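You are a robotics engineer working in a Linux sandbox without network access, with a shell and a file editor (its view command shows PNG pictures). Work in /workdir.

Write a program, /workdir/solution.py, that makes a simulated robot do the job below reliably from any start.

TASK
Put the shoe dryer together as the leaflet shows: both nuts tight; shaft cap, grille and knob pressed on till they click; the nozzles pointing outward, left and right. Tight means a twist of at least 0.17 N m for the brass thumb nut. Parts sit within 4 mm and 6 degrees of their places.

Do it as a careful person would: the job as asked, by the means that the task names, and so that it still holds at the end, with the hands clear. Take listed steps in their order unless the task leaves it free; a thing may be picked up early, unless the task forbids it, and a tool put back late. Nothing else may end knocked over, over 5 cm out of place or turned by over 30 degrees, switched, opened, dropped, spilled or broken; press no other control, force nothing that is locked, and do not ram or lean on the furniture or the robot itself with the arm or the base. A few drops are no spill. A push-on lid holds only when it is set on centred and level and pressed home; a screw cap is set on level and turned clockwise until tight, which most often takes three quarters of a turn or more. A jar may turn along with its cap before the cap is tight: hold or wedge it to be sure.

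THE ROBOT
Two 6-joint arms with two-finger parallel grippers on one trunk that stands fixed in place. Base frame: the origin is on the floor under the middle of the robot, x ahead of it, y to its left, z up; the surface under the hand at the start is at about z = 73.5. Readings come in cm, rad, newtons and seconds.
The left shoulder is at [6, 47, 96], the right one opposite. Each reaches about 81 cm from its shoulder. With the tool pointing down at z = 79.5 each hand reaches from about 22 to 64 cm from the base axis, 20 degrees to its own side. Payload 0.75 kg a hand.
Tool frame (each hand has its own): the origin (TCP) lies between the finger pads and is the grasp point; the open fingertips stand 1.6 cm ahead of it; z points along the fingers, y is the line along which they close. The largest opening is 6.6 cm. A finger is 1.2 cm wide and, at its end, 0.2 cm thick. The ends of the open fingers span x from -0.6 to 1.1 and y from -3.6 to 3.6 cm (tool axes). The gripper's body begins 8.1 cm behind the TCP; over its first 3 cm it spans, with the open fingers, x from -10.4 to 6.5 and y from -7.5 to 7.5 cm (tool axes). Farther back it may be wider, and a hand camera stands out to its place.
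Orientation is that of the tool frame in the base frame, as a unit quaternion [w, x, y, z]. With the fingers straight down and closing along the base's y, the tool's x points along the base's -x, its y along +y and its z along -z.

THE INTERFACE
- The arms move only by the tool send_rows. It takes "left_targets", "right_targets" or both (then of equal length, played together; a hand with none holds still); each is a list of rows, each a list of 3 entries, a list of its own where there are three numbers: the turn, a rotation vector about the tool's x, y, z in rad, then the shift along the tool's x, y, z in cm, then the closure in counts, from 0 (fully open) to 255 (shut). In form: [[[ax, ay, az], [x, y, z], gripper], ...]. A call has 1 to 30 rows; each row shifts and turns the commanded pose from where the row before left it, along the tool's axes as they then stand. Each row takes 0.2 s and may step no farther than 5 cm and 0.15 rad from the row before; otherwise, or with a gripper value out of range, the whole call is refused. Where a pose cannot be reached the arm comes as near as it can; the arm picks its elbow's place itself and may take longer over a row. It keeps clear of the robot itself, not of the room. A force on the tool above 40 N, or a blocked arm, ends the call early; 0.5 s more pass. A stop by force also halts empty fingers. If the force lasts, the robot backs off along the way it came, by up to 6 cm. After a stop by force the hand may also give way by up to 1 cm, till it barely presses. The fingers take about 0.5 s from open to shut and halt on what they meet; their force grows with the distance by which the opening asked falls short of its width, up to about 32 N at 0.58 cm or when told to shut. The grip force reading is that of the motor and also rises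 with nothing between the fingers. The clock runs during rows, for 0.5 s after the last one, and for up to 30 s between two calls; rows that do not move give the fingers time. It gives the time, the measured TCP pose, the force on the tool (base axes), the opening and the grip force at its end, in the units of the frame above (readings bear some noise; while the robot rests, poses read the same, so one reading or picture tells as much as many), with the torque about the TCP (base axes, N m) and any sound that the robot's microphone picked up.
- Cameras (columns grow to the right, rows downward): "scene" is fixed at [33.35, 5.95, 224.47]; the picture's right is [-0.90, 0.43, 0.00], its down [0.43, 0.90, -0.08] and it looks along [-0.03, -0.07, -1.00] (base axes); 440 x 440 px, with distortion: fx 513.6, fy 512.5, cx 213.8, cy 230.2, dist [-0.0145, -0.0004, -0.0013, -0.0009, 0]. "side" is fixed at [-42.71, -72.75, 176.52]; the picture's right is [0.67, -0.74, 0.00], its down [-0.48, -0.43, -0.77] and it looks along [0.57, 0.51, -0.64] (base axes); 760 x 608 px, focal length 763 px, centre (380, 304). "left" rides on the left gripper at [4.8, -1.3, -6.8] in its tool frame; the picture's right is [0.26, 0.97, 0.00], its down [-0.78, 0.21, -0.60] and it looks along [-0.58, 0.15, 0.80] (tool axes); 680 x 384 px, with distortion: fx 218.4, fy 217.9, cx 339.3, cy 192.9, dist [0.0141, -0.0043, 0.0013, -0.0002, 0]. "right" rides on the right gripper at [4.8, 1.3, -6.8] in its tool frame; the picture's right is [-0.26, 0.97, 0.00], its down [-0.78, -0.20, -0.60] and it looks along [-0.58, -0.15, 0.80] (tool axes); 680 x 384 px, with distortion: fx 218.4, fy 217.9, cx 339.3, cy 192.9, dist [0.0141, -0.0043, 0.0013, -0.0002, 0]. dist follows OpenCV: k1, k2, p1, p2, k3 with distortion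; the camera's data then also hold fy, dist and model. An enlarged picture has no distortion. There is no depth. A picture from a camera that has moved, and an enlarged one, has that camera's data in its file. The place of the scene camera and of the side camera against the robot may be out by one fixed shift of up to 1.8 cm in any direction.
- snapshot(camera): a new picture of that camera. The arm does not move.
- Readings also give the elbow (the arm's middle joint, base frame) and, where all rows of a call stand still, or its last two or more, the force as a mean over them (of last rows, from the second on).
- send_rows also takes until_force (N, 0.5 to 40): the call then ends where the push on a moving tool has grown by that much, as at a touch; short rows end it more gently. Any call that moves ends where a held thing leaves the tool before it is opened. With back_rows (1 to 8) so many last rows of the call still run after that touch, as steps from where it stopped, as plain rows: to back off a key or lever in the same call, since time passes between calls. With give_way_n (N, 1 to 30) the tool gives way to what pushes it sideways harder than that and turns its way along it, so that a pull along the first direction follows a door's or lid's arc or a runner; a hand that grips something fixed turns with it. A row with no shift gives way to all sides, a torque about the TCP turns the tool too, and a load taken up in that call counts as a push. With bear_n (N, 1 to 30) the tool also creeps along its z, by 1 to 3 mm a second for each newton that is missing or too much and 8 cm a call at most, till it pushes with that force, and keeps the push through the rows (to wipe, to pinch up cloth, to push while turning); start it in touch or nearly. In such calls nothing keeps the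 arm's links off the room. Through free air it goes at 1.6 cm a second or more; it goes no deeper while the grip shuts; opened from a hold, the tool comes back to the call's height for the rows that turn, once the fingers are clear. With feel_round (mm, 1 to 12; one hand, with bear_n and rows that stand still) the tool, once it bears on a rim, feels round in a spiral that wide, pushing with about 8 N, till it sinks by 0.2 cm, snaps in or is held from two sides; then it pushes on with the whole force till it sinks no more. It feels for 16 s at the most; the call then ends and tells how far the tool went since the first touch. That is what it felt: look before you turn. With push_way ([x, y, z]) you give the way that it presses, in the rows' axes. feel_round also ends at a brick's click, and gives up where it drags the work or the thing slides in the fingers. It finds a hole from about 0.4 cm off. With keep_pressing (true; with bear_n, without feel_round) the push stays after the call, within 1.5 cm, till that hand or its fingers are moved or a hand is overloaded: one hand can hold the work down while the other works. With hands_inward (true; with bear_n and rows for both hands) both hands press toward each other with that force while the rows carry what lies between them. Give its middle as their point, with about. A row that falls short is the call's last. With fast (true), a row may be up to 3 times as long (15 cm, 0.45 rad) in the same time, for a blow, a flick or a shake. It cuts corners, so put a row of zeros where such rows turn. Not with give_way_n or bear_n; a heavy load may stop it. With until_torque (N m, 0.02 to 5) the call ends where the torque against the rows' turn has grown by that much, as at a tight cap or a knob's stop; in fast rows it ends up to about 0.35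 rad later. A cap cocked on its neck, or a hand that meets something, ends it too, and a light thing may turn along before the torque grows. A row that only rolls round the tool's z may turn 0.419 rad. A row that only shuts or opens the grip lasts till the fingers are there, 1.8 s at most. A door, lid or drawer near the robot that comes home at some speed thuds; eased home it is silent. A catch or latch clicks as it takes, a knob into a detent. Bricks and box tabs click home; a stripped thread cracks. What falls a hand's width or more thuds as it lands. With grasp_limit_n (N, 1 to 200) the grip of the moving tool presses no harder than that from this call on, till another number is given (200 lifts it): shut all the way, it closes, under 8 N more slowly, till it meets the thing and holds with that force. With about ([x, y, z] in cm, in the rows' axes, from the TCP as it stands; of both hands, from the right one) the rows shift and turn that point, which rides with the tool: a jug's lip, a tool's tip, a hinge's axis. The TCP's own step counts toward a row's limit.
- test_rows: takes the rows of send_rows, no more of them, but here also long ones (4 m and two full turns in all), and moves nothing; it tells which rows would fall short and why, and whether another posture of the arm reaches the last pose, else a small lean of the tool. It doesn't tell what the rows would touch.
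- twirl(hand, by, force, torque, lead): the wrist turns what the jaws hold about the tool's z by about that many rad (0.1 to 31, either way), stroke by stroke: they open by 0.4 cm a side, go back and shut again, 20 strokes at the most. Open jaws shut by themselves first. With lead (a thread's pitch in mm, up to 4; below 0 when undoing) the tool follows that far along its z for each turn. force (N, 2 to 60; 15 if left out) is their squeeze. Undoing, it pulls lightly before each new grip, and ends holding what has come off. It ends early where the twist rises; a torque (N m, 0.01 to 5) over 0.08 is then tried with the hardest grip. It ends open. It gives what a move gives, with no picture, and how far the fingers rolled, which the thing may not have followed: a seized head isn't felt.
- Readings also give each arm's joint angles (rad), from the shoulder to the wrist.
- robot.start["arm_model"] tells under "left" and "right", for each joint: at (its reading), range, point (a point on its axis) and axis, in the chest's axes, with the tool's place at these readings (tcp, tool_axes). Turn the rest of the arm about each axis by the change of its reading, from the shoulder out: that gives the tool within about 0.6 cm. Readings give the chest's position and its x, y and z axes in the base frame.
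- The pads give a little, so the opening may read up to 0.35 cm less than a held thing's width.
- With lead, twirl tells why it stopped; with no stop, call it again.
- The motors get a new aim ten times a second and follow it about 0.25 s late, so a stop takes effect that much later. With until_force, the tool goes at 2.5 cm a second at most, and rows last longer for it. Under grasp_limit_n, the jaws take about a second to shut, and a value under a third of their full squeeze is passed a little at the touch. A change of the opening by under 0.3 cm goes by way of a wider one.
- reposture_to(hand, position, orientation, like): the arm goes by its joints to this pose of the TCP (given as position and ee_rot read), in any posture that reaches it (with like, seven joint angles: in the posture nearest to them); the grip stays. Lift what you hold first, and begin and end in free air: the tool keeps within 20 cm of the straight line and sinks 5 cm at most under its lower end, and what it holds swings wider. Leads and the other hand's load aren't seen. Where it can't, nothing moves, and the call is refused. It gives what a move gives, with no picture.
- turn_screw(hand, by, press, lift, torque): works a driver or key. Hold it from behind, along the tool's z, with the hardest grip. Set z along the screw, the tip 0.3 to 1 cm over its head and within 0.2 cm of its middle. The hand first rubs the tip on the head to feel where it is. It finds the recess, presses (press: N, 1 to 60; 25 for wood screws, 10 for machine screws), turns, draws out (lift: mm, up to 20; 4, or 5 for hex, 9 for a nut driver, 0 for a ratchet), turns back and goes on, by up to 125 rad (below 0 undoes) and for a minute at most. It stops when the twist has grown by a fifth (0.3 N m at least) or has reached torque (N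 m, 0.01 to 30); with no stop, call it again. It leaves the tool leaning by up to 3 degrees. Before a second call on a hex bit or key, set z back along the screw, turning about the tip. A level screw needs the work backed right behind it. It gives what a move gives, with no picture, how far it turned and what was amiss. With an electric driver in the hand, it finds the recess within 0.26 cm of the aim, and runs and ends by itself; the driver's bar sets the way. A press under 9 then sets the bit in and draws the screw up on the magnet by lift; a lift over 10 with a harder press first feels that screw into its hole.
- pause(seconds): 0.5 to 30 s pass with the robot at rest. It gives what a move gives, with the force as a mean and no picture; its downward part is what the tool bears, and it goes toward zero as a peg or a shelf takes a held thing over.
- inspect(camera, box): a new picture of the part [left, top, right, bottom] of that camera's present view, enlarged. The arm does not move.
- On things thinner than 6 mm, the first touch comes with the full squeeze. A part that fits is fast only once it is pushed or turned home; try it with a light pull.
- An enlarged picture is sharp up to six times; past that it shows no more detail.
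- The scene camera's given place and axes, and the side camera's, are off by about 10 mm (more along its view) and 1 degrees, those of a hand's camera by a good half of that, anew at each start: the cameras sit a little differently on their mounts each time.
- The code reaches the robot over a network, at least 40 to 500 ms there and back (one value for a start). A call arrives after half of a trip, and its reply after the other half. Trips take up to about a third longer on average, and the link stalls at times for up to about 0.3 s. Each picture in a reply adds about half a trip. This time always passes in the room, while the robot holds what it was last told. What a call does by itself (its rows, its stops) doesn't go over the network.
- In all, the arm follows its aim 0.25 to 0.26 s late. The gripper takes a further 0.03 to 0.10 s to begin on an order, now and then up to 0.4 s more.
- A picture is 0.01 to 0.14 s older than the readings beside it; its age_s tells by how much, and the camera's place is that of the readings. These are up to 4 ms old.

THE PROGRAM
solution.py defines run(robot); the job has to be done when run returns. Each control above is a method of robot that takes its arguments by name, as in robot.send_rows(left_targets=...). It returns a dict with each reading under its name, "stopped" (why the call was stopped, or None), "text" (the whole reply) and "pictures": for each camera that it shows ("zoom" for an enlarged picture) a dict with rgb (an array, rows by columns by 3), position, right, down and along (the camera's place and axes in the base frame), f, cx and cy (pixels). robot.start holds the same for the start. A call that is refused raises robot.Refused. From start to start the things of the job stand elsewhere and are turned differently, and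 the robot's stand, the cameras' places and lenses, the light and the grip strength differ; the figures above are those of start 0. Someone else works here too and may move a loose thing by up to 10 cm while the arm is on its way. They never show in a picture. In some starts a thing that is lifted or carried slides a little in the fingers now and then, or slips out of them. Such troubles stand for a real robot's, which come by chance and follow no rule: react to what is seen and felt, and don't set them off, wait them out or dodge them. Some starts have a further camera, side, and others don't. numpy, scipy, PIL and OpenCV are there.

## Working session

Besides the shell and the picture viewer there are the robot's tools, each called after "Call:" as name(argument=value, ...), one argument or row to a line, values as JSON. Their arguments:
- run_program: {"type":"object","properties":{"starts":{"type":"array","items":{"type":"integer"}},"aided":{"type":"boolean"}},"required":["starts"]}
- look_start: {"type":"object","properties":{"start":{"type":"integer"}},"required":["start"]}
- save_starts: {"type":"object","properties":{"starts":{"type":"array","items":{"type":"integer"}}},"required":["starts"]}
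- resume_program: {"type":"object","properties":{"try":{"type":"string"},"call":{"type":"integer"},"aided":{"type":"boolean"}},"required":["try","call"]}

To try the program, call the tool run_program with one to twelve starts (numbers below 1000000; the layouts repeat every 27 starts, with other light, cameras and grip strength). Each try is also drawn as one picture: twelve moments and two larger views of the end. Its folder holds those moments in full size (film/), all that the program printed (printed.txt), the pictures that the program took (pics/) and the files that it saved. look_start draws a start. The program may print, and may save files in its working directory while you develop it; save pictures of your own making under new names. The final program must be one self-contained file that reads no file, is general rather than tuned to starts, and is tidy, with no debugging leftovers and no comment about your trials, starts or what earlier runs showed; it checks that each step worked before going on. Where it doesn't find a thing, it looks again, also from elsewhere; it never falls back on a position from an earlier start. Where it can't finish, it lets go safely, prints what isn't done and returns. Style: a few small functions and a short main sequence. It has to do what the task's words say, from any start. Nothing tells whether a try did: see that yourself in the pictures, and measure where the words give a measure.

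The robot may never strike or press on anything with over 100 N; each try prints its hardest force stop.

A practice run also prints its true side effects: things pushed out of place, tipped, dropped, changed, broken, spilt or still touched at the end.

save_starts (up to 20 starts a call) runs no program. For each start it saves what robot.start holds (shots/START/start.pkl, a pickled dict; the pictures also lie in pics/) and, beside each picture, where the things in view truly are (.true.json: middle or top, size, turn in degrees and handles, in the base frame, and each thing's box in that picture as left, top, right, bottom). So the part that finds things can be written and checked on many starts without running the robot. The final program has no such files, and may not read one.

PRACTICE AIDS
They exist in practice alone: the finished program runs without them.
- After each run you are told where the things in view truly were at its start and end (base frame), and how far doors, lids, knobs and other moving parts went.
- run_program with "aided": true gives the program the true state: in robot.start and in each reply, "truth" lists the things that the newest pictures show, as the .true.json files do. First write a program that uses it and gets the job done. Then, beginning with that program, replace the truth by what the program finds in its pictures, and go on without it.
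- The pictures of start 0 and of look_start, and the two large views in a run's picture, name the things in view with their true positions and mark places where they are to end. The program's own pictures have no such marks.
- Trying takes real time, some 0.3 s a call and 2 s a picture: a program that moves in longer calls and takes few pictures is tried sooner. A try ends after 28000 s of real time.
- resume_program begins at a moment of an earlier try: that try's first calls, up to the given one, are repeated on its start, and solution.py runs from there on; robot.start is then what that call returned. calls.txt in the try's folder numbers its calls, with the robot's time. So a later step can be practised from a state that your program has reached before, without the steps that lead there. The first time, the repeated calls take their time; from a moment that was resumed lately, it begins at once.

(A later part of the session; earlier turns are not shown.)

```bash
cd /workdir; cat src/k_job.py; cat src/i_cell.py
```

```text
# ---------------------------------------------------------------- the job

def carry_out(cell, move):
    if move.cost == np.inf:
        raise Trouble("there is no way to get at the part")
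    print("MOVE", move.thing.kind, move.side, bool(move.slot), round(move.cost, 1), move.pick[:3, 3], move.pick[:3, 2], move.goal[:3, 3])  #dbg
    arm = cell.use(move.side)
    if move.slot and move.slot.kind == "lid":
        cell.travel(arm, raised(move.goal @ inv(move.thing.T) @ move.pick, 5))
        cell.keep_sight(arm)
    if not reach_for(cell, arm, move.thing, move.pick):
        return
    pick(cell, arm, move.thing)
    if move.slot:
        mount(cell, arm, move.slot)
    else:
        put_down(cell, arm, move.goal)


def free_hands(cell):
    """Set down whatever is held."""
    for arm in cell.arms.values():
        if arm.load:
            put_down(cell, arm, cell.bench.parking(arm.load, arm.chain, arm.held))
        elif arm.width < 1.5:
            arm.grip(1.8)


def look_for_lost(cell, thing, slot):
    """Look from close by for a thing that was lost over the housing: in its slot, then beside it."""
    bench, place, slot, thing.slot = cell.bench, thing.middle(), thing.slot or slot, None
    bench.things = [other for other in bench.things if other is not thing]
    over = box_gaps(bench.housing.T, place[None, :2])[0] < 2 and thing.T[2, 3] > TABLE + 0.3
    if over and slot and slot.kind == thing.kind:
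        thing.T = goal_for(cell, slot, thing.T)
        if confirm(cell, cell.peer(thing.middle(), np.array([6, 9, 13]) + thing.shape.radius), thing, slot):
            return bench.things.append(thing)
    if thing.kind == "lid":
        cell.find_lid()
    elif over:
        level = FEET + (DECK if bench.fitted(SLOTS["lid"][0]) else 0.55)
        arm = cell.peer(np.r_[place[:2], TABLE + level], (14, 18, 24))
        cell.scan(arm, thing.kind, (bench.housing.middle(), 15), level)


def recover(cell, lost, slot):
    """After trouble: empty the hands, and find out where everything is."""
    free_hands(cell)
    while lost:
        look_for_lost(cell, lost.pop(), slot)
    cell.take_stock()


def persist(cell, step, done, slot=None):
    """Repeat a step till it is done."""
    troubles, lost, shaken = 0, [], False
    for _ in range(30):
        try:
            if shaken:
                recover(cell, lost, slot)
            if done():
                return
            shaken = False
            step()
        except Trouble as trouble:
            print("Trouble:", trouble)
            troubles, shaken = troubles + 1, True
            lost += [trouble.lost] if trouble.lost else []
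            cell.bench.failed += [cell.arms[cell.busy].tool()] if cell.busy else []
            if troubles > 11:
                raise
    raise Trouble("the parts keep being in each other's way")


def bring_in_reach(cell):
    """Clear a way and slide the housing to where the arms can do every step."""
    bench = cell.bench
    for kind in GRIPS:
        for _ in range(bench.missing(kind)):
            cell.search(kind)
    site = bench.best_site()
    bench.reserved = bench.swept(site)
    print("SITE", bench.housing.T[:3, 3], site[:3, 3])  #dbg

    def step():
        way = [thing for thing in bench.loose() if bench.in_path(site, carry(thing.T, thing.shape.corners))]
        carry_out(cell, cheapest(bench.aside(thing, []) for thing in way)) if way else tug(cell, site)

    persist(cell, step, lambda: norm((bench.housing.T - site)[:2, 3]) < 1.5)
    bench.reserved = []


def is_done(bench, slot):
    thing = bench.fitted(slot)
    return thing is not None and (thing.fast or slot.kind not in SNAPPING + ("nut",))


def fill(cell, slot):
    """Get a slot's part in and fast, after seeing to any of an earlier step that has come loose."""
    earlier = itertools.takewhile(lambda slots: all(other is not slot for other in slots), SLOTS.values())
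    earlier = list(itertools.chain(*earlier))

    def step():
        for other in earlier:
            if not is_done(cell.bench, other):
                return fill(cell, other)
        if cell.bench.fitted(slot):
            return (tighten if slot.kind == "nut" else push_home)(cell, cell.bench.fitted(slot))
        if not cell.bench.loose(slot.kind):
            cell.take_stock()
        if not cell.bench.loose(slot.kind):
            cell.search(slot.kind)
        move = cell.bench.next_move(slot)
        carry_out(cell, move)
        if move.slot is not slot:
            move.thing.slot = None

    persist(cell, step, lambda: is_done(cell.bench, slot), slot)
    print("== done", slot.kind, "call", cell.robot.n, "cpu", round(time.process_time()), "wall", round(time.time() - T0))  #dbg


def review(cell):
    """See from above that no nozzle has been brushed since it was put on; look closer at any that seems so."""
    bench, view = cell.bench, cell.overview()
    housing = cell.fit_housing(view, 0, ON_TABLE).T
    for slot in SLOTS["nozzle"]:
        nozzle, T = bench.fitted(slot), housing @ slot.place
        view.blockers = [hull for thing in bench.things if thing is not nozzle for hull in thing.hulls()]
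        fit = locate(nozzle.shape, [view], T, doubt((1, 1, 0.1), (1, 1, 15)), 1.0)
        print("  REVIEW", round(fit.score, 2), offset(fit.T, T) * np.r_[1, 1, 1, [1 / DEG] * 3])  #dbg
        if fit.score < 0.25 or abs(offset(fit.T, T)[5]) > 4 * DEG:
            look_for_lost(cell, nozzle, slot)
            fill(cell, slot)


def stand_down(cell):
    """Leave the hands empty and clear, as far as that can be done."""
    for step in (free_hands, free_hands, lambda cell: cell.use(None)):
        try:
            step(cell)
        except (Trouble, ValueError, cell.robot.Refused) as trouble:
            print("Trouble:", trouble)


def run(robot):
    cell = Cell(robot)
    try:
        cell.start()
        save(cell, "survey")  #dbg
        bring_in_reach(cell)
        for slots in SLOTS.values():
            for slot in cell.bench.in_order(slots):
                fill(cell, slot)
        review(cell)
    except (Trouble, ValueError, robot.Refused) as trouble:
        import traceback; traceback.print_exc(file=sys.stdout)  #dbg
        print("Stopped:", trouble)
    stand_down(cell)
    undone = [slot.kind for slot in ALL_SLOTS if not is_done(cell.bench, slot)]
    print("Not done: " + ", ".join(undone) if undone else "The shoe dryer is put together.")


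# ---------------------------------------------------------------- looking round and getting about

ON_TABLE = doubt((3, 3, 0.05), (0.1, 0.1, 6))


def mosaic(robot, name):
    """A fixed camera's view at three times its size, put together from enlarged parts."""
    height, width = robot.start["pictures"][name]["rgb"].shape[:2]
    w, h = width // 3 + 2, height // 3 + 2
    tiles = [robot.inspect(camera=name, box=[u, v, u + w, v + h])["pictures"]["zoom"]
             for u in (0, (width - w) // 2, width - w) for v in (0, (height - h) // 2, height - h)]
    whole = dict(tiles[0], rgb=np.zeros((3 * height, 3 * width, 3), np.uint8), f=3 * robot.start["pictures"][name]["f"])
    whole["cx"], whole["cy"] = (tiles[0][c] * whole["f"] / tiles[0]["f"] for c in ("cx", "cy"))
    for tile in tiles:
        k = whole["f"] / tile["f"]
        place = np.array([[k, 0, whole["cx"] - k * tile["cx"]], [0, k, whole["cy"] - k * tile["cy"]]])
        cv2.warpAffine(tile["rgb"], place, (3 * width, 3 * height), whole["rgb"], cv2.INTER_LINEAR, cv2.BORDER_TRANSPARENT)
    return whole


def gazes(target, distances):
    """Tool poses that point at a place from above."""
    return np.array([pose(target, about_z(way * DEG) @ about_y(lean * DEG) @ about_z(spin * DEG) @ DOWNWARD) @ pose((0, 0, -far))
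                     for far in distances for lean in (0, 15, 30, 45) for way in range(0, 360 if lean else 1, 30)
                     for spin in range(0, 360, 30)])


class Cell:
    """The robot at its bench."""

    def __init__(self, robot):
        self.robot, self.calibration = robot, Calibration(robot.start)
        self.bench, self.busy, self.edge = Bench(self.calibration.chains), None, None
        self.arms = {side: Arm(robot, side, self.calibration, self.bench) for side in SIDES}

    def rest_pose(self, arm):
        """A pose aside, or farther back where the arm would hide much of the table from the scene camera."""
        eye, table = self.calibration.mounts["scene"][:3, 3], table_grid(3, (20, 70), (-51, 52)).reshape(-1, 3)
        near, far = (pose((x, math.copysign(y, arm.chain.shoulder[1]), 106), DOWNWARD) for x, y in ((24, 66), (2, 80)))
        hidden = [np.any([hull.hides(table, eye) for hull in arm.hulls(arm.chain.joints(T))], 0).mean() for T in (near, far)]
        return far if hidden[0] > hidden[1] + 0.015 else near

    def use(self, side):
        """Hand out one arm, with the other out of its way; with no side, both are."""
        if self.busy not in (None, side):
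            self.travel(self.arms[self.busy], self.rest_pose(self.arms[self.busy]))
        self.busy = side
        return self.arms.get(side)

    def rising(self, arm, T, height):
        """Joint angles from T upward, drawn in where the arm's reach ends."""
        path = []
        for rise in np.arange(2, height + 1, 2):
            P = raised(T, rise)
            wrist = arm.chain.wrist(P)
            if wrist[2] > 48:
                break
            most = math.sqrt(max(58.5, norm(arm.chain.wrist(T))) ** 2 - wrist[2] ** 2)
            path.append(arm.joints_for(shifted(P, np.r_[wrist[:2] * min(0, most / norm(wrist[:2]) - 1), 0])))
        return path

    def travel(self, arm, T):
        """Go to T up, across and down, by the roomiest way."""
        terrain = self.bench.terrain(arm.load)
        points = hand_points(round(arm.width, 1))
        if arm.load:
            points = np.r_[points, carry(arm.held, np.r_[arm.load.shape.corners, arm.load.shape.edges[::6, :3]])]

        def risk(path, spare):
            if not path:
                return 0
            tools = np.array([arm.tool(q) for q in path])
            room = terrain.clearance(carry_all(tools, points) - spare * UP)
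            room[terrain.clearance(arm.chain.forearm(tools)) < 2.6] = -1
            return np.where(room < 0, 50, 1 / (room + 0.2) - 0.26).sum() + 0.03 * len(path)

        ups, downs = ([[q] + self.rising(arm, P, h) for h in (0, 4, 8, 12, 18, 24)]
                      for q, P in ((arm.q, arm.tool()), (arm.joints_for(T), T)))
        ups, downs = ([(risk(path[1:], 0), path) for path in paths] for paths in (ups, downs))
        ways = []
        for (up_risk, up), (down_risk, down) in itertools.product(ups, downs):
            across = steps_between(up[-1], down[-1], STRIDE)
            ways.append((up_risk + down_risk + risk(up[-1:] + across, 2.5), up[1:] + across + down[-2::-1]))
        cost, path = min(ways, key=lambda way: way[0])
        print("  travel", arm.side, T[:3, 3], "risk", round(cost, 1), len(path))  #dbg
        stopped = arm.follow(path)
        if stopped:
            raise Trouble(f"the {arm.side} arm was stopped: {stopped}")

    def screened(self, view, *without):
        """The view, knowing what else stands in it."""
        view.blockers = view.blockers + [hull for t in self.bench.things if t not in without for hull in t.hulls()]
        return view

    def shift_housing(self, T):
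        """Take T as the housing's pose; what is fitted goes with it."""
        change = T @ inv(self.bench.housing.T)
        for thing in self.bench.things:
            if thing.slot or thing.kind == "housing":
                thing.T = change @ thing.T

    def landmark(self, view):
        """The shape that the housing shows by now, and the view to see it in."""
        lid = [thing for thing in self.bench.all("lid") if thing.slot]
        return SHAPES["closed housing" if lid else "housing"], self.screened(view, self.bench.housing, *lid)

    def fit_housing(self, view, reach, unsure):
        """The housing's pose in a view: near where it was or, failing that, up to reach cm away."""
        (shape, view), T = self.landmark(view), self.bench.housing.T
        fit = locate(shape, [view], T, unsure, 1.0)
        if fit.score < 0.5 and reach:
            fits = [refine(shape, [view], S, S, unsure) for _, S in distinct(view.best_slides(shape, T, reach), 6)]
            fit = max([fit] + fits, key=lambda f: f.score * (f.count > 0.6 * fit.count) + 0.04 * (f is fit))
        print("  housing", round(fit.score, 2), fit.count, offset(fit.T, T)[:3], offset(fit.T, T)[3:] / DEG)  #dbg
        show(view, (shape, fit.T))  #dbg
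        return fit

    def sight_housing(self, arm, reach):
        """Improve the calibration and the housing's place from the hand camera's view; tell how
        far off the housing was: not at all where too little of it shows, endlessly where it is gone."""
        view, T = arm.look(), self.bench.housing.T
        fit = self.fit_housing(view, reach, doubt(0.7, 1) if self.calibration.settled else doubt(3, 5))
        if fit.count < 100 or fit.score < 0.35:
            return np.inf if fit.count > 200 else 0.0
        self.calibration.see_housing(arm.side, arm.q, view, fit)
        self.shift_housing(self.calibration.housing())
        arm.note(arm.reply)
        return norm(offset(fit.T, T) * (1, 1, 1, 10, 10, 10))

    def study_housing(self, side):
        """Look at the whole housing in postures that differ widely, till two views agree."""
        arm, offs = self.use(side), []
        for _ in range(6):
            tools = gazes(carry(self.bench.housing.T, (0, 0, 4)), (20, 25))
            spins = arm.chain.joints(tools)[:, 5]
            cost = efforts(arm.chain, raised(tools, -6), self.bench.terrain(arm.load), OPEN)
            cost += arm.chain.strain(tools) + 0.5 * abs(spins - arm.q[5])
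            cost += sum(3 * np.exp(-((spins - spin) / 0.9) ** 2) for spin, _ in offs)
            self.travel(arm, tools[cost.argmin()])
            offs.append((arm.q[5], self.sight_housing(arm, 12)))
            if len(offs) > 1 and 0 < offs[-1][1] < 0.8:
                return
        raise Trouble(f"the {side} hand's camera does not find the housing")

    def keep_sight(self, arm):
        """Tell whether the housing is where it was; if not, go and find it anew."""
        steady = self.sight_housing(arm, 3) < 1.2
        if not steady:
            self.study_housing(arm.side)
        return steady

    def overview(self):
        """The scene camera's view, with the arms out of it."""
        self.use(None)
        blockers = PLATFORM.hulls + [hull for arm in self.arms.values() for hull in arm.hulls(arm.q)]
        view = Survey(mosaic(self.robot, "scene"), self.calibration.camera("scene"), blockers)
        view.edge = self.edge = self.edge or view.table_edge()
        view.ghosts = self.bench.ghosts
        view.dump = dict(rgb=view.rgb, f=view.f, cx=view.centre[0], cy=view.centre[1])  #dbg
        return view

    def calibrate(self):
        """Find the housing, and tune the cameras and both arms on it."""
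        self.calibration.forget()
        self.bench.things = []
        for arm in self.arms.values():
            arm.find_fingers()
        view = self.overview()
        T = next(iter(view.take("housing", 1)), None)
        if T is None:
            T = self.search("housing").T
        self.calibration.doubt_housing(0, 0, T)
        view.blockers = []
        self.calibration.see_housing("scene", None, view, refine(SHAPES["housing"], [view], T, T, doubt(1, 1)))
        self.bench.things = [Thing("housing", T)]
        for side in reversed(SIDES):
            self.study_housing(side)
        self.calibration.settled = True

    def take_stock(self):
        """Find anew the loose things that have left their places; tell whether the housing is where it was."""
        bench, view = self.bench, self.overview()
        former = [thing for thing in bench.loose() if not bench.aloft(thing)]
        bench.things = [thing for thing in bench.things if thing not in former]
        fit = self.fit_housing(view, 12, ON_TABLE)
        change = offset(fit.T, bench.housing.T)
        moved = fit.score > 0.25 and (norm(change[:2]) > 0.8 or abs(change[5]) > 2 * DEG)
        if moved:
            self.calibration.doubt_housing(1.0, 2 * DEG, fit.T)
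            self.shift_housing(self.calibration.housing())
        view.claim([hull for thing in bench.things if thing.kind not in ("rack", "stand") for hull in thing.hulls()])
        stayed = [thing for thing in former if thing.kind != "lid" and not view.belies(thing)]
        view.claim([hull for thing in stayed for hull in thing.hulls()])
        bench.things += stayed
        for kind in list(KINDS)[1:]:
            if bench.missing(kind):
                bench.things += [Thing(kind, T) for T in view.take(kind, bench.missing(kind))]
            if kind == "lid":
                view.claim_backdrop()
        for thing in sorted(former, key=lambda t: view.free(carry(t.T, t.shape.body)).mean()):
            if bench.missing(thing.kind) and all(norm(thing.middle() - t.middle()) > 2.5 for t in bench.all(thing.kind)):
                bench.things.append(thing)
        bench.furnish()
        audit(self, view)  #dbg
        view.claim([hull for thing in bench.things for hull in thing.hulls()])
        bench.ground, bench.table = view.clutter(bench.grid)
        return not moved

    def start(self):
        """Take the arms aside, calibrate on a housing that stays put meanwhile, and find the parts."""
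        for arm in self.arms.values():
            arm.swing(raised(arm.tool(), 6))
            arm.swing(self.rest_pose(arm))
        for _ in range(3):
            self.calibrate()
            if self.take_stock():
                break

    def approach(self, tools, width, *without):
        """Bring a hand, opened this wide, a little over the handiest of these poses; tell the arm and that pose."""
        terrain = self.bench.terrain(*without)
        costs = {side: efforts(arm.chain, tools, terrain, width) + arm.chain.strain(raised(tools, 3))
                 + 0.5 * (side != self.busy) for side, arm in self.arms.items()}
        side = min(costs, key=lambda side: costs[side].min())
        if costs[side].min() == np.inf:
            raise Trouble("no hand gets to the place")
        arm, tool = self.use(side), tools[costs[side].argmin()]
        arm.closure = closure_for(width)
        self.travel(arm, raised(tool, 3))
        return arm, tool

    def peer(self, place, distances):
        """Bring a hand's camera over a place; tell the arm."""
        return self.approach(gazes(place - 3 * UP, distances) @ pose((distances[0] / 5, 0, 0)), OPEN)[0]

    def scan(self, arm, kind, near, level=0.0):
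        """Look for one more thing of this kind in the hand camera's view, at a level over the table."""
        view = self.screened(arm.look(kind=Survey), *[t for t in self.bench.things if level and t.kind in ("housing", "lid")])
        view.claim(view.blockers)
        view.edge, view.level, view.ghosts = self.edge, level, self.bench.ghosts
        found = [Thing(kind, T) for T in view.take(kind, 1, near)]
        for thing in found:
            rest = resting(kind, thing.T, level or None)
            thing.T = view.grounded(kind, thing.T, rest) if rest[2, 3] > thing.T[2, 3] else thing.T
        show(view, *[(t.shape, t.T) for t in found])  #dbg
        self.bench.things += found
        self.bench.furnish()
        return found

    def find_lid(self):
        """Find a lid that may have come down on other things: roughly from above, then from close by."""
        above, shape, guesses = self.overview(), SHAPES["lid"], []
        above.level = 3
        for T in above.take("lid", 1):
            self.bench.things.append(Thing("lid", raised(T, 3)))
            view = self.peer(T[:3, 3] + 3 * UP, (20, 24, 28)).look(kind=Survey)
            lid, view.level = self.bench.things.pop(), above.level
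            for roll, pitch, foot in itertools.product(range(-30, 31, 10), range(-24, 25, 6), (0, 2, 4, 6.2, 8)):
                attitude = pose(axes=about_z(yaw_of(T)) @ turn(np.array([roll, pitch, 0]) * DEG))
                guesses += view.best_shifts(shape, above.grounded("lid", T, resting("lid", attitude, foot)), 2.0, 1)
            fits = [refine(shape, [view], S, S, doubt(2, 8)) for _, S in distinct(guesses, 40)]
            fit = view.facing("lid", max(fits, key=lambda fit: fit.score * min(1, fit.count / 300), default=Fit(T)))
            print("  LID", round(fit.score, 2), fit.count, fit.T[:3, 3], fit.T[:3, 2], yaw_of(fit.T) / DEG, "rough", T[:3, 3])  #dbg
            show(view, (shape, fit.T))  #dbg
            if fit.score > 0.35:
                lid.T = fit.T
                self.bench.things.append(lid)

    def search(self, kind):
        """Go over the whole table with the hands' cameras for a thing that the fixed one does not show."""
        for x, y in [(32, 0), (34, 24), (34, 46), (56, 36), (56, 10), (56, -16), (56, -42), (34, -50), (34, -26)]:
            place = np.array([x, y, TABLE])
            for thing in self.scan(self.peer(place, (18, 24, 30)), kind, (place, 24)):
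                return thing
        raise Trouble(f"no {kind} is to be seen")
```

```bash
cd /workdir; cat src/f_find.py; cat src/h_bench.py
```

```text
# ---------------------------------------------------------------- finding things

TINTS = {  # hue, saturation and brightness, measured against the table's wood
    "orange": ((-74, -48), (0.65, 9), (-9, 9)),
    "yellow": ((-100, -73), (0.52, 9), (-9, 9)),
    "red": ((-46, -15), (0.42, 9), (-9, 9)),
    "green": ((-195, -150), (0.1, 9), (-9, 9)),
    "blue": ((-250, -210), (0.15, 9), (-9, 9)),
    "white": ((-270, 90), (0, 0.24), (0.15, 9)),
    "glare": ((-270, 90), (0, 0.6), (0.45, 9)),
    "grey": ((-270, 90), (0, 0.2), (-9, 0.2)),
    "black": ((-270, 90), (0, 0.45), (-9, -0.75)),
    "beech": ((-75, -50), (0.375, 0.62), (-0.15, 9)),
}

Kind = collections.namedtuple("Kind", "count tints yaws foot least")
KINDS = {
    "housing": Kind(1, "grey black", range(0, 180, 6), FEET, 0.22),
    "lid": Kind(1, "white", range(0, 180, 6), 0, 0.17),
    "long tube": Kind(2, "grey black", [0], 0, 0.33),
    "nozzle": Kind(4, "orange", range(0, 360, 24), 0, 0.2),
    "short tube": Kind(2, "grey black", [0], 0, 0.38),
    "filter": Kind(2, "blue white", range(0, 180, 15), 0.6, 0.42),
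    "pot": Kind(2, "green white", [0], 0, 0.27),
    "fan": Kind(1, "yellow", [0], 0, 0.35),
    "grille": Kind(1, "grey black", [0], 0, 0.38),
    "nut": Kind(2, "yellow white glare", [0], 0, 0.4),
    "knob": Kind(1, "white", [0], 0, 0.3),
    "cap": Kind(1, "red", [0], 0, 0.42),
    "rack": Kind(1, "beech", range(0, 180, 6), 0, 0.17),
}
FALLEN = {  # which of its own directions points down when a thing does not stand
    "nozzle": [(0.05, 0.977, 0.207), (0.05, -0.977, 0.207), (-0.4, 0, 0.92)],
    "long tube": [(1, 0, 0)], "short tube": [(1, 0, 0)], "pot": [(1, 0, 0)],
    "lid": [(0, 0.42, -0.91), (0, -0.42, -0.91), (0.28, 0, -0.96), (-0.28, 0, -0.96)],
}
ANY_WAY = [(math.sin(a) * math.cos(b), math.sin(a) * math.sin(b), -math.cos(a))
           for a, count in ((0.3, 6), (1.2, 10), (1.65, 12), (2.1, 10), (2.6, 6)) for b in np.arange(count) * 2 * math.pi / count]
BENCH = (17.5, 81), (-72, 66)


def table_grid(spacing, x=BENCH[0], y=BENCH[1], z=TABLE):
    return np.stack(np.meshgrid(np.arange(*x, spacing), np.arange(*y, spacing), [z], indexing="ij"), -1)[:, :, 0]


class Survey(View):
    """A wide view that is searched by colour and shape."""

    def __init__(self, picture, camera, blockers=()):
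        super().__init__(picture, camera, blockers)
        self.open = np.ones(self.rgb.shape[:2], np.uint8)
        self.backdrop = np.zeros(self.open.shape, bool)
        self.claim(self.blockers)
        light = np.log(cv2.GaussianBlur(self.rgb.astype(np.float32), (0, 0), 0.8) + 8)
        grid = table_grid(1.5, (26, 66)).reshape(-1, 3)
        seen = self.sample(light, self.pixels(grid[self.free(grid)])[None])[0]
        warmth = seen[:, 0] - seen[:, 2]
        red, green, blue = cv2.split(light - np.median(seen[warmth >= np.quantile(warmth, 0.35)], 0).astype(np.float32))
        a, b = red - green + 0.17, blue - (red + green) / 2 - 0.3
        self.strange = np.hypot(a - 0.17, b + 0.3)
        colour = cv2.merge([(np.degrees(np.arctan2(b, a)) + 270) % 360 - 270, np.hypot(a, b), (red + green + blue) / 3])
        self.masks = {name: cv2.inRange(colour, *zip(*ranges)) // 255 for name, ranges in TINTS.items()}
        self.edge, self.level, self.ghosts = BENCH[0][0], 0.0, []

    def claim(self, hulls):
        """Keep later searches off these solids."""
        for hull in hulls:
            if self.local(hull.corners)[:, 2].min() > 0.5:
                cv2.fillConvexPoly(self.open, cv2.convexHull(self.pixels(hull.corners).round().astype(np.int32)), 0)

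    def paint(self, tints):
        mask = functools.reduce(cv2.max, [self.masks[name] for name in tints.split()])
        return (mask * self.open * ~self.backdrop).astype(np.float32)

    def belies(self, thing):
        """Whether much of a thing's place is in sight and has another colour."""
        other = self.open - self.paint(KINDS[thing.kind].tints)
        return self.sample(other, self.pixels(carry(thing.T, thing.shape.body))[None]).mean() > 0.3

    def from_above(self, image, grid):
        return self.sample(image, self.pixels(grid)) * self.inside(grid)

    def table_edge(self):
        """How near to the robot the table's wood comes."""
        grid = table_grid(0.5, (15, 40), (-50, 50))
        strange = np.quantile(self.sample(self.strange, self.pixels(grid)), 0.3, axis=1)
        return grid[np.argmax(strange < 0.06), 0, 0]

    def claim_backdrop(self):
        """Keep later searches off the wall, the leaflet and other broad things."""
        scale = self.f / (self.eye[2] - TABLE)
        other = cv2.morphologyEx((self.strange > 0.15).astype(np.uint8), cv2.MORPH_OPEN, np.ones((3, 3)))
        other = cv2.morphologyEx(other, cv2.MORPH_CLOSE, np.ones((round(scale),) * 2)) * self.open
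        core = cv2.distanceTransform(other, cv2.DIST_L2, 3) > 4.5 * scale
        self.backdrop = (cv2.distanceTransform((~core).astype(np.uint8), cv2.DIST_L2, 3) < 7 * scale) & (other > 0)

    def blobs(self, paint, radius, z, near, count):
        """Places at the height z where patches of paint of about this radius lie."""
        grid = table_grid(0.4, z=z)
        top = self.from_above(paint, grid) * (grid[..., 0] > self.edge - 1)
        size = radius / 0.4
        blob = cv2.GaussianBlur(top, (0, 0), 0.45 * size) - 0.9 * cv2.GaussianBlur(top, (0, 0), 1.1 * size)
        blob *= np.interp(abs(grid[..., 1]), (46, 54), (1, 0.6 if radius < 1.3 else 0.9))
        if near is not None:
            blob *= norm(grid[..., :2] - near[0][:2], axis=2) < near[1]
        least = max(0.03, 0.2 * blob.max())
        while count and blob.max() > least:
            row, column = np.unravel_index(blob.argmax(), blob.shape)
            cv2.circle(blob, (int(column), int(row)), int(5 + 0.6 * size), 0, -1)
            count -= 1
            yield grid[row, column]

    def search(self, kind, downs, near):
        """Likely fits of this kind of thing, resting in these ways; near is a place and a distance."""
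        shape, paint, guesses = SHAPES[kind], self.paint(KINDS[kind].tints), []
        girth = np.ptp(shape.corners, axis=0).prod() ** (1 / 3) / 2 * (1.5 if shape.radius > 10 else 1)
        spare = 2 if shape.radius > 10 else 7 if kind in ("nozzle", "filter") else 18
        reach, propped = 1.5 + (0.8 if "tube" in kind else 0.45) * shape.radius, downs is ANY_WAY
        for down in downs:
            rest = resting(kind, pose(axes=between(np.array(down), -UP)), self.level or None)
            middle = carry(rest, shape.middle)
            for place in self.blobs(paint, girth, middle[2], near, 4 if propped else 3 * KINDS[kind].count + spare):
                found = []
                for yaw in KINDS[kind].yaws if down[2] == -1 or kind == "lid" else range(0, 360, 24):
                    T = flat(*place, yaw * DEG) @ pose(-middle) @ rest
                    found += [(score, self.grounded(kind, S, T)) for score, S
                              in self.best_shifts(shape, T, reach, 2, paint)]
                guesses += distinct(found, 3)
        guesses = distinct(guesses, 60 if propped else 5 * KINDS[kind].count + spare - 2)
        slips = (0, -7.1, 7.1) if kind == "rack" else [0]
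        fits = [refine(shape, [self], T, T, self.unsure(kind, T)) for _, S in guesses for x in slips for T in [S @ flat(x, 0, 0)]]
        for fit in fits:
            fit.score *= 0.8 if propped else 1
        return [self.facing(kind, fit) for fit in fits] if kind in ("housing", "lid") else fits

    def unsure(self, kind, T):
        if self.level:
            return doubt((3, 3, 1), (10, 10, 30))
        if kind == "nozzle":
            return doubt((3, 3, 0.3), (3, 3, 30) if T[2, 2] > 0.99 else (8, 8, 30))
        return doubt((3, 3, 0.02), (0.05, 0.05, 10))

    def facing(self, kind, fit):
        """Of a fit and its half turn, the one on which the timer's side is right."""
        ways = [fit.T, fit.T @ flat(0, 0, 0, math.pi)]
        T = max(ways, key=lambda T: refine(MARKS[kind], [self], T, T, doubt(0.05, 0.1), (3, 2)).score)
        return refine(SHAPES[kind], [self], T, T, self.unsure(kind, T), (3, 2))

    def grounded(self, kind, seen, rest):
        """The attitude rest, moved level to where the pose seen lies in the picture."""
        middle = carry(rest, SHAPES[kind].middle)
        return shifted(rest, self.on_level(self.pixels(carry(seen, SHAPES[kind].middle)), middle[2]) - middle)

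    def merit(self, kind, fit, paint):
        share = self.sample(paint, self.pixels(carry(fit.T, SHAPES[kind].body))[None]).mean()
        if kind == "rack":
            share = 0.5 + 0.2 * share
        elif kind in ("nut", "knob"):
            hole = refine(MARKS["nut"], [self], fit.T, fit.T, doubt(0.08, 0.1), (3, 2)).score
            share = min(share, 0.35 + 0.6 * (hole if kind == "nut" else 1 - hole))
        elif kind == "long tube":
            share *= np.interp(angle_between(self.eye - fit.T[:3, 3], fit.T[:3, 2]), (0.05, 0.16), (0.58, 1))
        belied = sum(ghost.kind == kind and norm(ghost.T[:3, 3] - fit.T[:3, 3]) < 1.5 for ghost in self.ghosts)
        return fit.score * min(1, share / 0.7) * min(1, fit.count / 45) * 0.75 ** belied

    def take(self, kind, count, near=None):
        """Up to count poses of this kind of thing, standing or else fallen; they are claimed."""
        fits = self.search(kind, [-UP] + FALLEN["nozzle"] * (kind == "nozzle"), near)
        found = self.choose(kind, count, fits, 0.47 if kind == "nozzle" else KINDS[kind].least)
        if len(found) < count and kind in FALLEN:
            fits += self.search(kind, ANY_WAY if kind == "nozzle" else FALLEN[kind], near)
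            wary = 0.05 * min(3, sum(ghost.kind == kind for ghost in self.ghosts))
            found += self.choose(kind, count - len(found), fits, KINDS[kind].least + wary)
        return found

    def choose(self, kind, count, fits, least):
        found = []
        while fits and len(found) < count:
            paint = self.paint(KINDS[kind].tints)
            merits = [self.merit(kind, fit, paint) * (1 - 0.002 * abs(fit.T[1, 3])) for fit in fits]
            if max(merits) < least:
                break
            found.append(fits[np.argmax(merits)].T)
            print("  found", kind, round(max(merits), 2), found[-1][:3, 3], round(found[-1][2, 2], 2))  #dbg
            hulls = [hull.moved(found[-1]) for hull in SHAPES[kind].hulls]
            self.claim(hulls)
            self.blockers += hulls
        return found

    def clutter(self, grid):
        """Over a grid on the table: guessed heights of what is not known, and where the wood is bare."""
        cell = grid[1, 0, 0] - grid[0, 0, 0]
        seen = cv2.erode(self.from_above(self.open, grid), np.ones((round(1.4 / cell),) * 2))
        seen &= grid[..., 0] > self.edge + 1
        other = (self.from_above(self.strange, grid) > 0.13) * seen
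        other = cv2.morphologyEx(other, cv2.MORPH_OPEN, np.ones((round(0.8 / cell),) * 2))
        depth = cell * cv2.distanceTransform(cv2.morphologyEx(other, cv2.MORPH_CLOSE, np.ones((7, 7))), cv2.DIST_L2, 3)
        broad = self.from_above(self.backdrop.astype(np.uint8), grid) * seen
        heights = np.where(broad, 4 * cv2.dilate(depth, np.ones((round(4 / cell),) * 2)), 4 * depth).clip(0, 32)
        return (TABLE - 0.1 + heights).astype(np.float32), self.inside(grid) & (grid[..., 0] > self.edge + 1)


def resting(kind, T, foot=None):
    """T, raised or lowered till the thing stands on the table."""
    foot = -0.2 if kind == "nozzle" and T[2, 2] < 0.5 else KINDS[kind].foot if foot is None else foot
    return shifted(T, UP * (TABLE + foot - carry(T, SHAPES[kind].corners)[:, 2].min()))


# ---------------------------------------------------------------- planning moves

Slot = collections.namedtuple("Slot", "kind place rim")
SLOTS = {  # each part's place on the housing, and the height at which it first meets its seat
    "fan": [Slot("fan", flat(0, 0, 1.8), 4.75)],
    "cap": [Slot("cap", flat(0, 0, 4.0), 4.75)],
    "filter": [Slot("filter", flat(x, y, 0.6, math.pi / 2), 3.4) for x, y in GUIDES],
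    "pot": [Slot("pot", flat(x, y, 0.6), 1.5) for x, y in RINGS],
    "lid": [Slot("lid", flat(0, 0, RIM), 7.85)],
    "nut": [Slot("nut", flat(x, y, DECK + THREAD), 7.85) for x, y in STUDS],
    "grille": [Slot("grille", flat(0, 0, DECK - 0.28), DECK)],
    "knob": [Slot("knob", flat(*TIMER, DECK), 7.3)],
    "tube": [Slot("long tube" if y > 0 else "short tube", flat(x, y, DECK), 8.6) for x, y in SPIGOTS],
    "nozzle": [Slot("nozzle", flat(x, y, z - SPIGOT, math.pi * (x < 0)), z)
               for x, y in SPIGOTS for z in [DECK + (14.2 if y > 0 else 8.2)]],
}
ALL_SLOTS = [slot for slots in SLOTS.values() for slot in slots]
Move = collections.namedtuple("Move", "cost thing side pick goal slot")
NO_MOVE = Move(np.inf, None, None, None, None, None)


def cheapest(moves):
    return min(moves, key=lambda move: move.cost, default=NO_MOVE)


def tippy(kind, T):
    return TIPPY.get(kind, 0) * (T[2, 2] > 0.9)


def box_gaps(T, points):
    """How far the points lie outside the footprint of a housing at T."""
    local = abs((points - T[..., None, :2, 3]) @ T[..., :2, :2]) - (13.5, 7.5)
    return norm(np.maximum(local, 0), axis=-1) + np.minimum(local.max(-1), 0)


class Bench:
    """What stands where, and how it can be moved."""

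    def __init__(self, chains):
        self.chains, self.things, self.reserved, self.failed, self.ghosts = chains, [], [], [], []
        self.ground, self.table = np.full(Terrain.SIZE, TABLE - 0.1, np.float32), np.zeros(Terrain.SIZE, bool)
        self.grid = table_grid(Terrain.CELL, *[(a + 0.1, a + Terrain.CELL * n) for a, n in zip(Terrain.LOW, Terrain.SIZE)])

    def all(self, kind):
        return [thing for thing in self.things if thing.kind == kind]

    def loose(self, kind=None):
        return [t for t in self.things if t.kind in GRIPS and t.slot is None and kind in (None, t.kind)]

    def missing(self, kind):
        return KINDS[kind].count - len(self.all(kind))

    @property
    def housing(self):
        return self.all("housing")[0]

    def fitted(self, slot):
        return next((thing for thing in self.things if thing.slot is slot), None)

    def on_housing(self, thing):
        return box_gaps(self.housing.T, thing.middle()[None, :2])[0] < 0.5

    def aloft(self, thing):
        """Whether a thing lies on the housing or, being the lid, on anything else."""
        return self.on_housing(thing) or thing.kind == "lid" and thing.T[2, 3] > TABLE + 0.6

    def hear(self, snapped, place):
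        """Note that the snap-on part nearest to a place has gone home, or come off."""
        thing = min((t for t in self.things if t.kind in SNAPPING), key=lambda t: norm(t.middle() - place), default=None)
        if thing and thing.slot:
            thing.fast = snapped

    def furnish(self):
        """Add the filters' stand, and lift what stands on the rack."""
        filters = self.all("filter")
        if len(filters) == 2 and not self.all("stand") and norm(filters[0].middle() - filters[1].middle()) < 6:
            x, y, _ = (filters[0].middle() + filters[1].middle()) / 2
            self.things.append(Thing("stand", flat(x, y, TABLE, yaw_of(filters[0].T))))
        for rack, thing in itertools.product(self.all("rack"), self.loose()):
            if (abs(carry(inv(rack.T), thing.T[:3, 3])) < (12.9, 2.7, 2)).all() and thing.T[2, 2] > 0.98:
                thing.T[2, 3] = TABLE + 0.8

    def terrain(self, *without):
        hulls = [hull for thing in self.things if thing not in without for hull in thing.hulls()]
        return Terrain(self.ground, PLATFORM.hulls + hulls, self.failed)

    def options(self, kind, T, terrain, extra=0):
        return {side: best_turns(chain, kind, T, terrain, extra) for side, chain in self.chains.items()}

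    def seatings(self, kind, goal, terrain, extra=0):
        """Per arm, the cost of seating a part with each grip."""
        return {side: cost + seating_costs(kind) for side, (cost, _) in self.options(kind, goal, terrain, extra).items()}

    def strokes(self, T, terrain):
        """The best way to spin a nut at T: its cost, the arm, the tool's first pose and the free angle."""
        spins, ways = np.linspace(-2.7, 2.7, 19), []
        for (side, chain), lean in itertools.product(self.chains.items(), (0, 3, 6)):
            x, y, _ = T[:3, 3] - chain.shoulder
            axis = pose(T[:3, 3] + 0.65 * UP, about_z(math.atan2(y, x)) @ about_y(-lean * DEG) @ DOWNWARD)
            tools = np.array([axis @ flat(0, 0, 0, spin) @ pose(-PADS) for spin in spins])
            cost = efforts(chain, tools, terrain, 3.8)
            ways += [(cost[k:k + n + 1].mean() + lean / 2 + 20 / n, side, tools[k], spins[k + n] - spins[k])
                     for n in (13, 10, 7, 4) for k in range(len(spins) - n)]
        return min(ways, key=lambda way: way[0])

    def joined(self, thing, picks, puts, goal, slot=None):
        moves = []
        for side, (cost, tools) in picks.items():
            best = np.argmin(cost + puts[side])
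            moves.append(Move(cost[best] + puts[side][best], thing, side, tools[best], goal, slot))
        return cheapest(moves)

    def direct(self, thing, slot, terrain):
        goal = self.housing.T @ slot.place
        return self.joined(thing, self.options(thing.kind, thing.T, terrain),
                           self.seatings(thing.kind, goal, terrain), goal, slot)

    def relay(self, thing, slot, terrain):
        """The best move to a free seat, in any turn, from which the thing can go on to the slot."""
        kind, moves = thing.kind, []
        picks, seats = self.options(kind, thing.T, terrain), self.seatings(kind, self.housing.T @ slot.place, terrain)
        for other, yaw in itertools.product(ALL_SLOTS, range(0, 360, 45) if kind == "nozzle" else [0]):
            stop = other._replace(place=other.place @ flat(0, 0, 0, yaw * DEG))
            if other.kind == kind and not self.fitted(other) and norm(self.housing.T @ stop.place - thing.T) > 0.6:
                puts = self.seatings(kind, self.housing.T @ stop.place, terrain)
                move = self.joined(thing, picks, puts, self.housing.T @ stop.place, stop)
                moves.append(move._replace(cost=move.cost + min((puts[side] + seats[side]).min() for side in SIDES)))
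        return cheapest(moves)

    def free_spots(self, thing, terrain, shun):
        """Roomy places on the table within easy reach, with what speaks against each."""
        bare = (terrain.levels[0] < TABLE) & self.table
        for T in self.reserved:
            bare &= box_gaps(T, self.grid[..., :2]) > 1.5
        room = Terrain.CELL * cv2.distanceTransform(bare.astype(np.uint8), cv2.DIST_L2, 3)[::8, ::8]
        places = self.grid[::8, ::8]
        room = room - norm(thing.shape.corners[:, :2], axis=1).max()
        far = np.min([norm(places - chain.shoulder, axis=2) for chain in self.chains.values()], 0)
        cost = 6 / room.clip(0.1, 6) + 0.15 * np.maximum(far - 60, 0) + 0.3 * np.maximum(27 - places[..., 0], 0)
        cost[(room < 1.0) | (abs(places[..., 1]) > 54) | (far > 72)] = np.inf
        for place in shun:
            cost += 0.5 * np.maximum(16 - norm(places[..., :2] - place[:2], axis=2), 0)
        while np.isfinite(cost.min()):
            best = np.unravel_index(cost.argmin(), cost.shape)
            yield cost[best], places[best]
            cost[norm(places - places[best], axis=2) < 6] = np.inf

    def detour(self, thing, goals, terrain, shun=()):
        """The best move to a spot on the table from which the thing can go on to one of the goals."""
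        kind, moves = thing.kind, []
        picks = self.options(kind, thing.T, terrain)
        if not any(np.isfinite(cost).any() for cost, _ in picks.values()):
            return NO_MOVE
        seats = [self.seatings(kind, goal, terrain) for goal in goals]
        for against, place in itertools.islice(self.free_spots(thing, terrain, shun), 24 if kind != "nozzle" else 9):
            for rest in rests_of(kind):
                T = resting(kind, shifted(rest, place), 0)
                puts = {side: cost for side, (cost, _) in self.options(kind, T, terrain).items()}
                move = self.joined(thing, picks, puts, T)
                onward = min((puts[side] + seat[side]).min() for side in SIDES for seat in seats)
                moves.append(move._replace(cost=move.cost + against + min(onward, 30 - 11 * T[2, 2]) + tippy(kind, T)))
        return cheapest(moves)

    def parking(self, thing, chain, held):
        """Where a held thing can be set down; if need be, just as it hangs in the hand."""
        terrain = self.terrain(thing)
        spots = [(against + tippy(thing.kind, rest), resting(thing.kind, shifted(rest, place), 0))
                 for against, place in itertools.islice(self.free_spots(thing, terrain, ()), 16)
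                 for rest in rests_of(thing.kind)]
        spots += [(against + 25, resting(thing.kind, pose(spot[:3, 3], about_z(yaw * DEG) @ DOWNWARD @ held[:3, :3]), 0.6))
                  for against, spot in spots[::len(rests_of(thing.kind))] for yaw in range(0, 360, 45)]
        turns = np.array([flat(0, 0, 0, a * DEG) for a in (range(0, 360, 12) if thing.kind in ROUND else [0])])
        return min(spots, key=lambda s: s[0] + efforts(chain, s[1] @ turns @ inv(held), terrain, opening(thing.kind)).min())[1]

    def goals(self, kind):
        base = self.reserved[-1] if self.reserved else self.housing.T
        return [base @ slot.place for slot in ALL_SLOTS if slot.kind == kind]

    def blocker(self, thing, goal, spared):
        """A loose thing that is in the way of picking this one up, or of seating it."""
        def possible(without):
            terrain = self.terrain(thing, *without)
            picks = self.options(thing.kind, thing.T, terrain)
            seats = [np.zeros(1)] if goal is None else self.seatings(thing.kind, goal, terrain).values()
            return min(cost.min() for cost, _ in picks.values()) + min(cost.min() for cost in seats) < 22

        ends = [thing.middle()] + ([] if goal is None else [goal[:3, 3]])
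        others = sorted((t for t in self.loose() if t not in spared and t.kind not in ("lid", "filter")),
                        key=lambda t: min(norm(t.middle() - end) for end in ends))[:8]
        if possible([]) or not possible(others):
            return None
        return next((t for t in others if possible([t])), None) or next(
            t for k, t in enumerate(others) if possible(others[:k + 1]))

    def aside(self, thing, shun, spared=()):
        """The next move toward getting a thing out of the way."""
        move = self.detour(thing, self.goals(thing.kind), self.terrain(thing), shun)
        other = None if move.cost < np.inf or len(spared) > 3 else self.blocker(thing, None, [thing, *spared])
        return self.aside(other, [thing.middle(), *shun], [thing, *spared]) if other else move

    def next_move(self, slot, brushed=()):
        """The next move toward filling a slot; if need be, one that brushes other loose parts."""
        goal, things = self.housing.T @ slot.place, self.loose(slot.kind)
        terrains = {thing: self.terrain(thing, *brushed) for thing in things}
        move = cheapest(self.direct(thing, slot, terrains[thing]) for thing in things)
        if move.cost < 16:
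            return move
        staged = cheapest(self.relay(thing, slot, terrains[thing]) for thing in things)
        if slot.kind not in TIPPY or staged.cost > 30:
            staged = cheapest([staged] + [self.detour(thing, [goal], terrains[thing]) for thing in things])
        if min(move.cost, staged.cost - 3) < 30:
            return move if move.cost < staged.cost + 3 else staged
        for thing in things:
            other = None if brushed else self.blocker(thing, goal, [thing])
            aside = self.aside(other, [thing.middle(), goal[:3, 3]], [thing]) if other else NO_MOVE
            if aside.cost < np.inf:
                return aside
        near = [t for t in self.loose() if min(norm(t.middle() - thing.middle()) for thing in things) < 9]
        best = cheapest([move, staged])
        return best if best.cost < np.inf or brushed else self.next_move(slot, near)

    def in_order(self, slots):
        """Those far from the arm that brings the parts first, and of these the low ones."""
        y = sum(thing.T[1, 3] for thing in self.loose(slots[0].kind))
        shoulder = self.chains["left" if y > 0 else "right"].shoulder
        return sorted(slots, key=lambda s: (-norm((self.housing.T @ s.place)[:2, 3] - shoulder[:2]) // 8, s.rim))

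    def toil(self, T, picks, cramps):
        """About what the job costs with the housing at T, given the costs of each pick and of each slot's tightness."""
        total = sum(min(self.strokes(T @ slot.place, None)[0], 60) for slot in SLOTS["nut"])
        for slot, cramp in zip(ALL_SLOTS, cramps):
            seats = self.seatings(slot.kind, T @ slot.place, None, cramp)
            direct = [(picks[thing][side][0] + seats[side]).min() for thing in self.loose(slot.kind) for side in SIDES]
            staged = min(seats[side].min() for side in SIDES) + (30 if slot.kind == "lid" else 12)
            total += 0.5 * min(*direct, staged, 100)
        return total

    def tugs(self, T, terrain):
        """The best way to slide the housing to T by the wall that leads."""
        way = (self.housing.T[:3, :3].T @ (T[:3, 3] - self.housing.T[:3, 3]))[:2]
        walls, moves = np.array([13.3, 7.3]), []
        front = np.argmax(abs(way) / walls)
        along = np.eye(2)[1 - front]
        for aside in (0, -1.3, 1.3, -2.6, 2.6):
            place = np.clip(way * walls[front] / abs(way[front]) + aside * along, 2 * along - walls, walls - 2 * along)
            grips = np.array([pinch(WALL, (*place, WALL.heights[0]), (turns + (1 - front) / 2) * math.pi, lean * DEG)
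                              for turns in (0, 1) for lean in range(-50, 51, 10)])
            for side, chain in self.chains.items():
                cost = efforts(chain, self.housing.T @ grips, terrain, 2.2) + efforts(chain, T @ grips, None, 2.2)
                tool = self.housing.T @ grips[cost.argmin()]
                moves.append(Move(cost.min() + 2 * abs(aside), self.housing, side, tool, T, None))
        return cheapest(moves)

    def swept(self, T):
        return [shifted(self.housing.T, k * (T - self.housing.T)[:3, 3]) for k in np.linspace(0, 1, 9)]

    def in_path(self, T, points):
        gaps = box_gaps(np.array(self.swept(T)), points[:, :2]).min(1)
        return gaps[1:].min() < min(gaps[0] - 0.1, 1.5)

    def best_site(self):
        """Where the housing should stand so that the arms can do every step."""
        start, fixed = self.housing.T, self.terrain(*self.loose(), *self.all("stand"))
        clear = self.terrain(self.housing, *self.loose(), *self.all("stand"))
        picks = {thing: self.options(thing.kind, thing.T, clear) for thing in self.loose()}
        box = Terrain(np.zeros_like(self.ground), self.housing.hulls())
        cramps = [crowding(start @ slot.place @ grips_of(slot.kind), box, opening(slot.kind)) for slot in ALL_SLOTS]
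        clutter = self.grid[::3, ::3][((self.ground > TABLE + 1) | ~self.table)[::3, ::3]]
        clutter = clutter[norm(clutter - start[:3, 3], axis=1) < 45]
        outlines = {t: carry(t.T, np.r_[t.shape.corners, t.shape.edges[::2, :3]]) for t in self.things if t is not self.housing}
        sites = []
        for dx, dy in itertools.product(np.arange(-24, 4, 2), np.arange(-18, 24, 2)):
            T = shifted(start, (dx, dy, 0))
            way = [t for t, points in outlines.items() if self.in_path(T, points)]
            if math.hypot(dx, dy) > 3 and all(t.kind in ROUND + ("nozzle",) for t in way) and not self.in_path(T, clutter):
                cost = 1 + 0.05 * math.hypot(dx, dy) + 2.5 * len(way) + 0.3 * self.tugs(T, fixed).cost
                sites += [(cost + self.toil(T, picks, cramps), T)] if cost < np.inf else []
        sites = sorted(sites, key=lambda site: site[0])[:14] + [(self.toil(start, picks, cramps), start)]
        return min(sites, key=lambda site: site[0] + self.shut_in(site[1]))[1]

    def shut_in(self, T):
        """A penalty for loose things that the closed housing at T would keep from being picked up."""
        hulls = [h for t in self.all("rack") for h in t.hulls()] + [h.moved(T) for h in SHAPES["closed housing"].hulls]
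        terrain = Terrain(self.ground, PLATFORM.hulls + hulls)
        near = [t for t in self.loose() if t.kind != "filter" and box_gaps(T, t.middle()[None, :2])[0] < 16
                and not self.in_path(T, carry(t.T, t.shape.corners))]
        costs = [min(cost.min() for cost, _ in self.options(t.kind, t.T, terrain).values()) for t in near]
        return sum(np.clip(cost - 5, 0, 40) for cost in costs)
```

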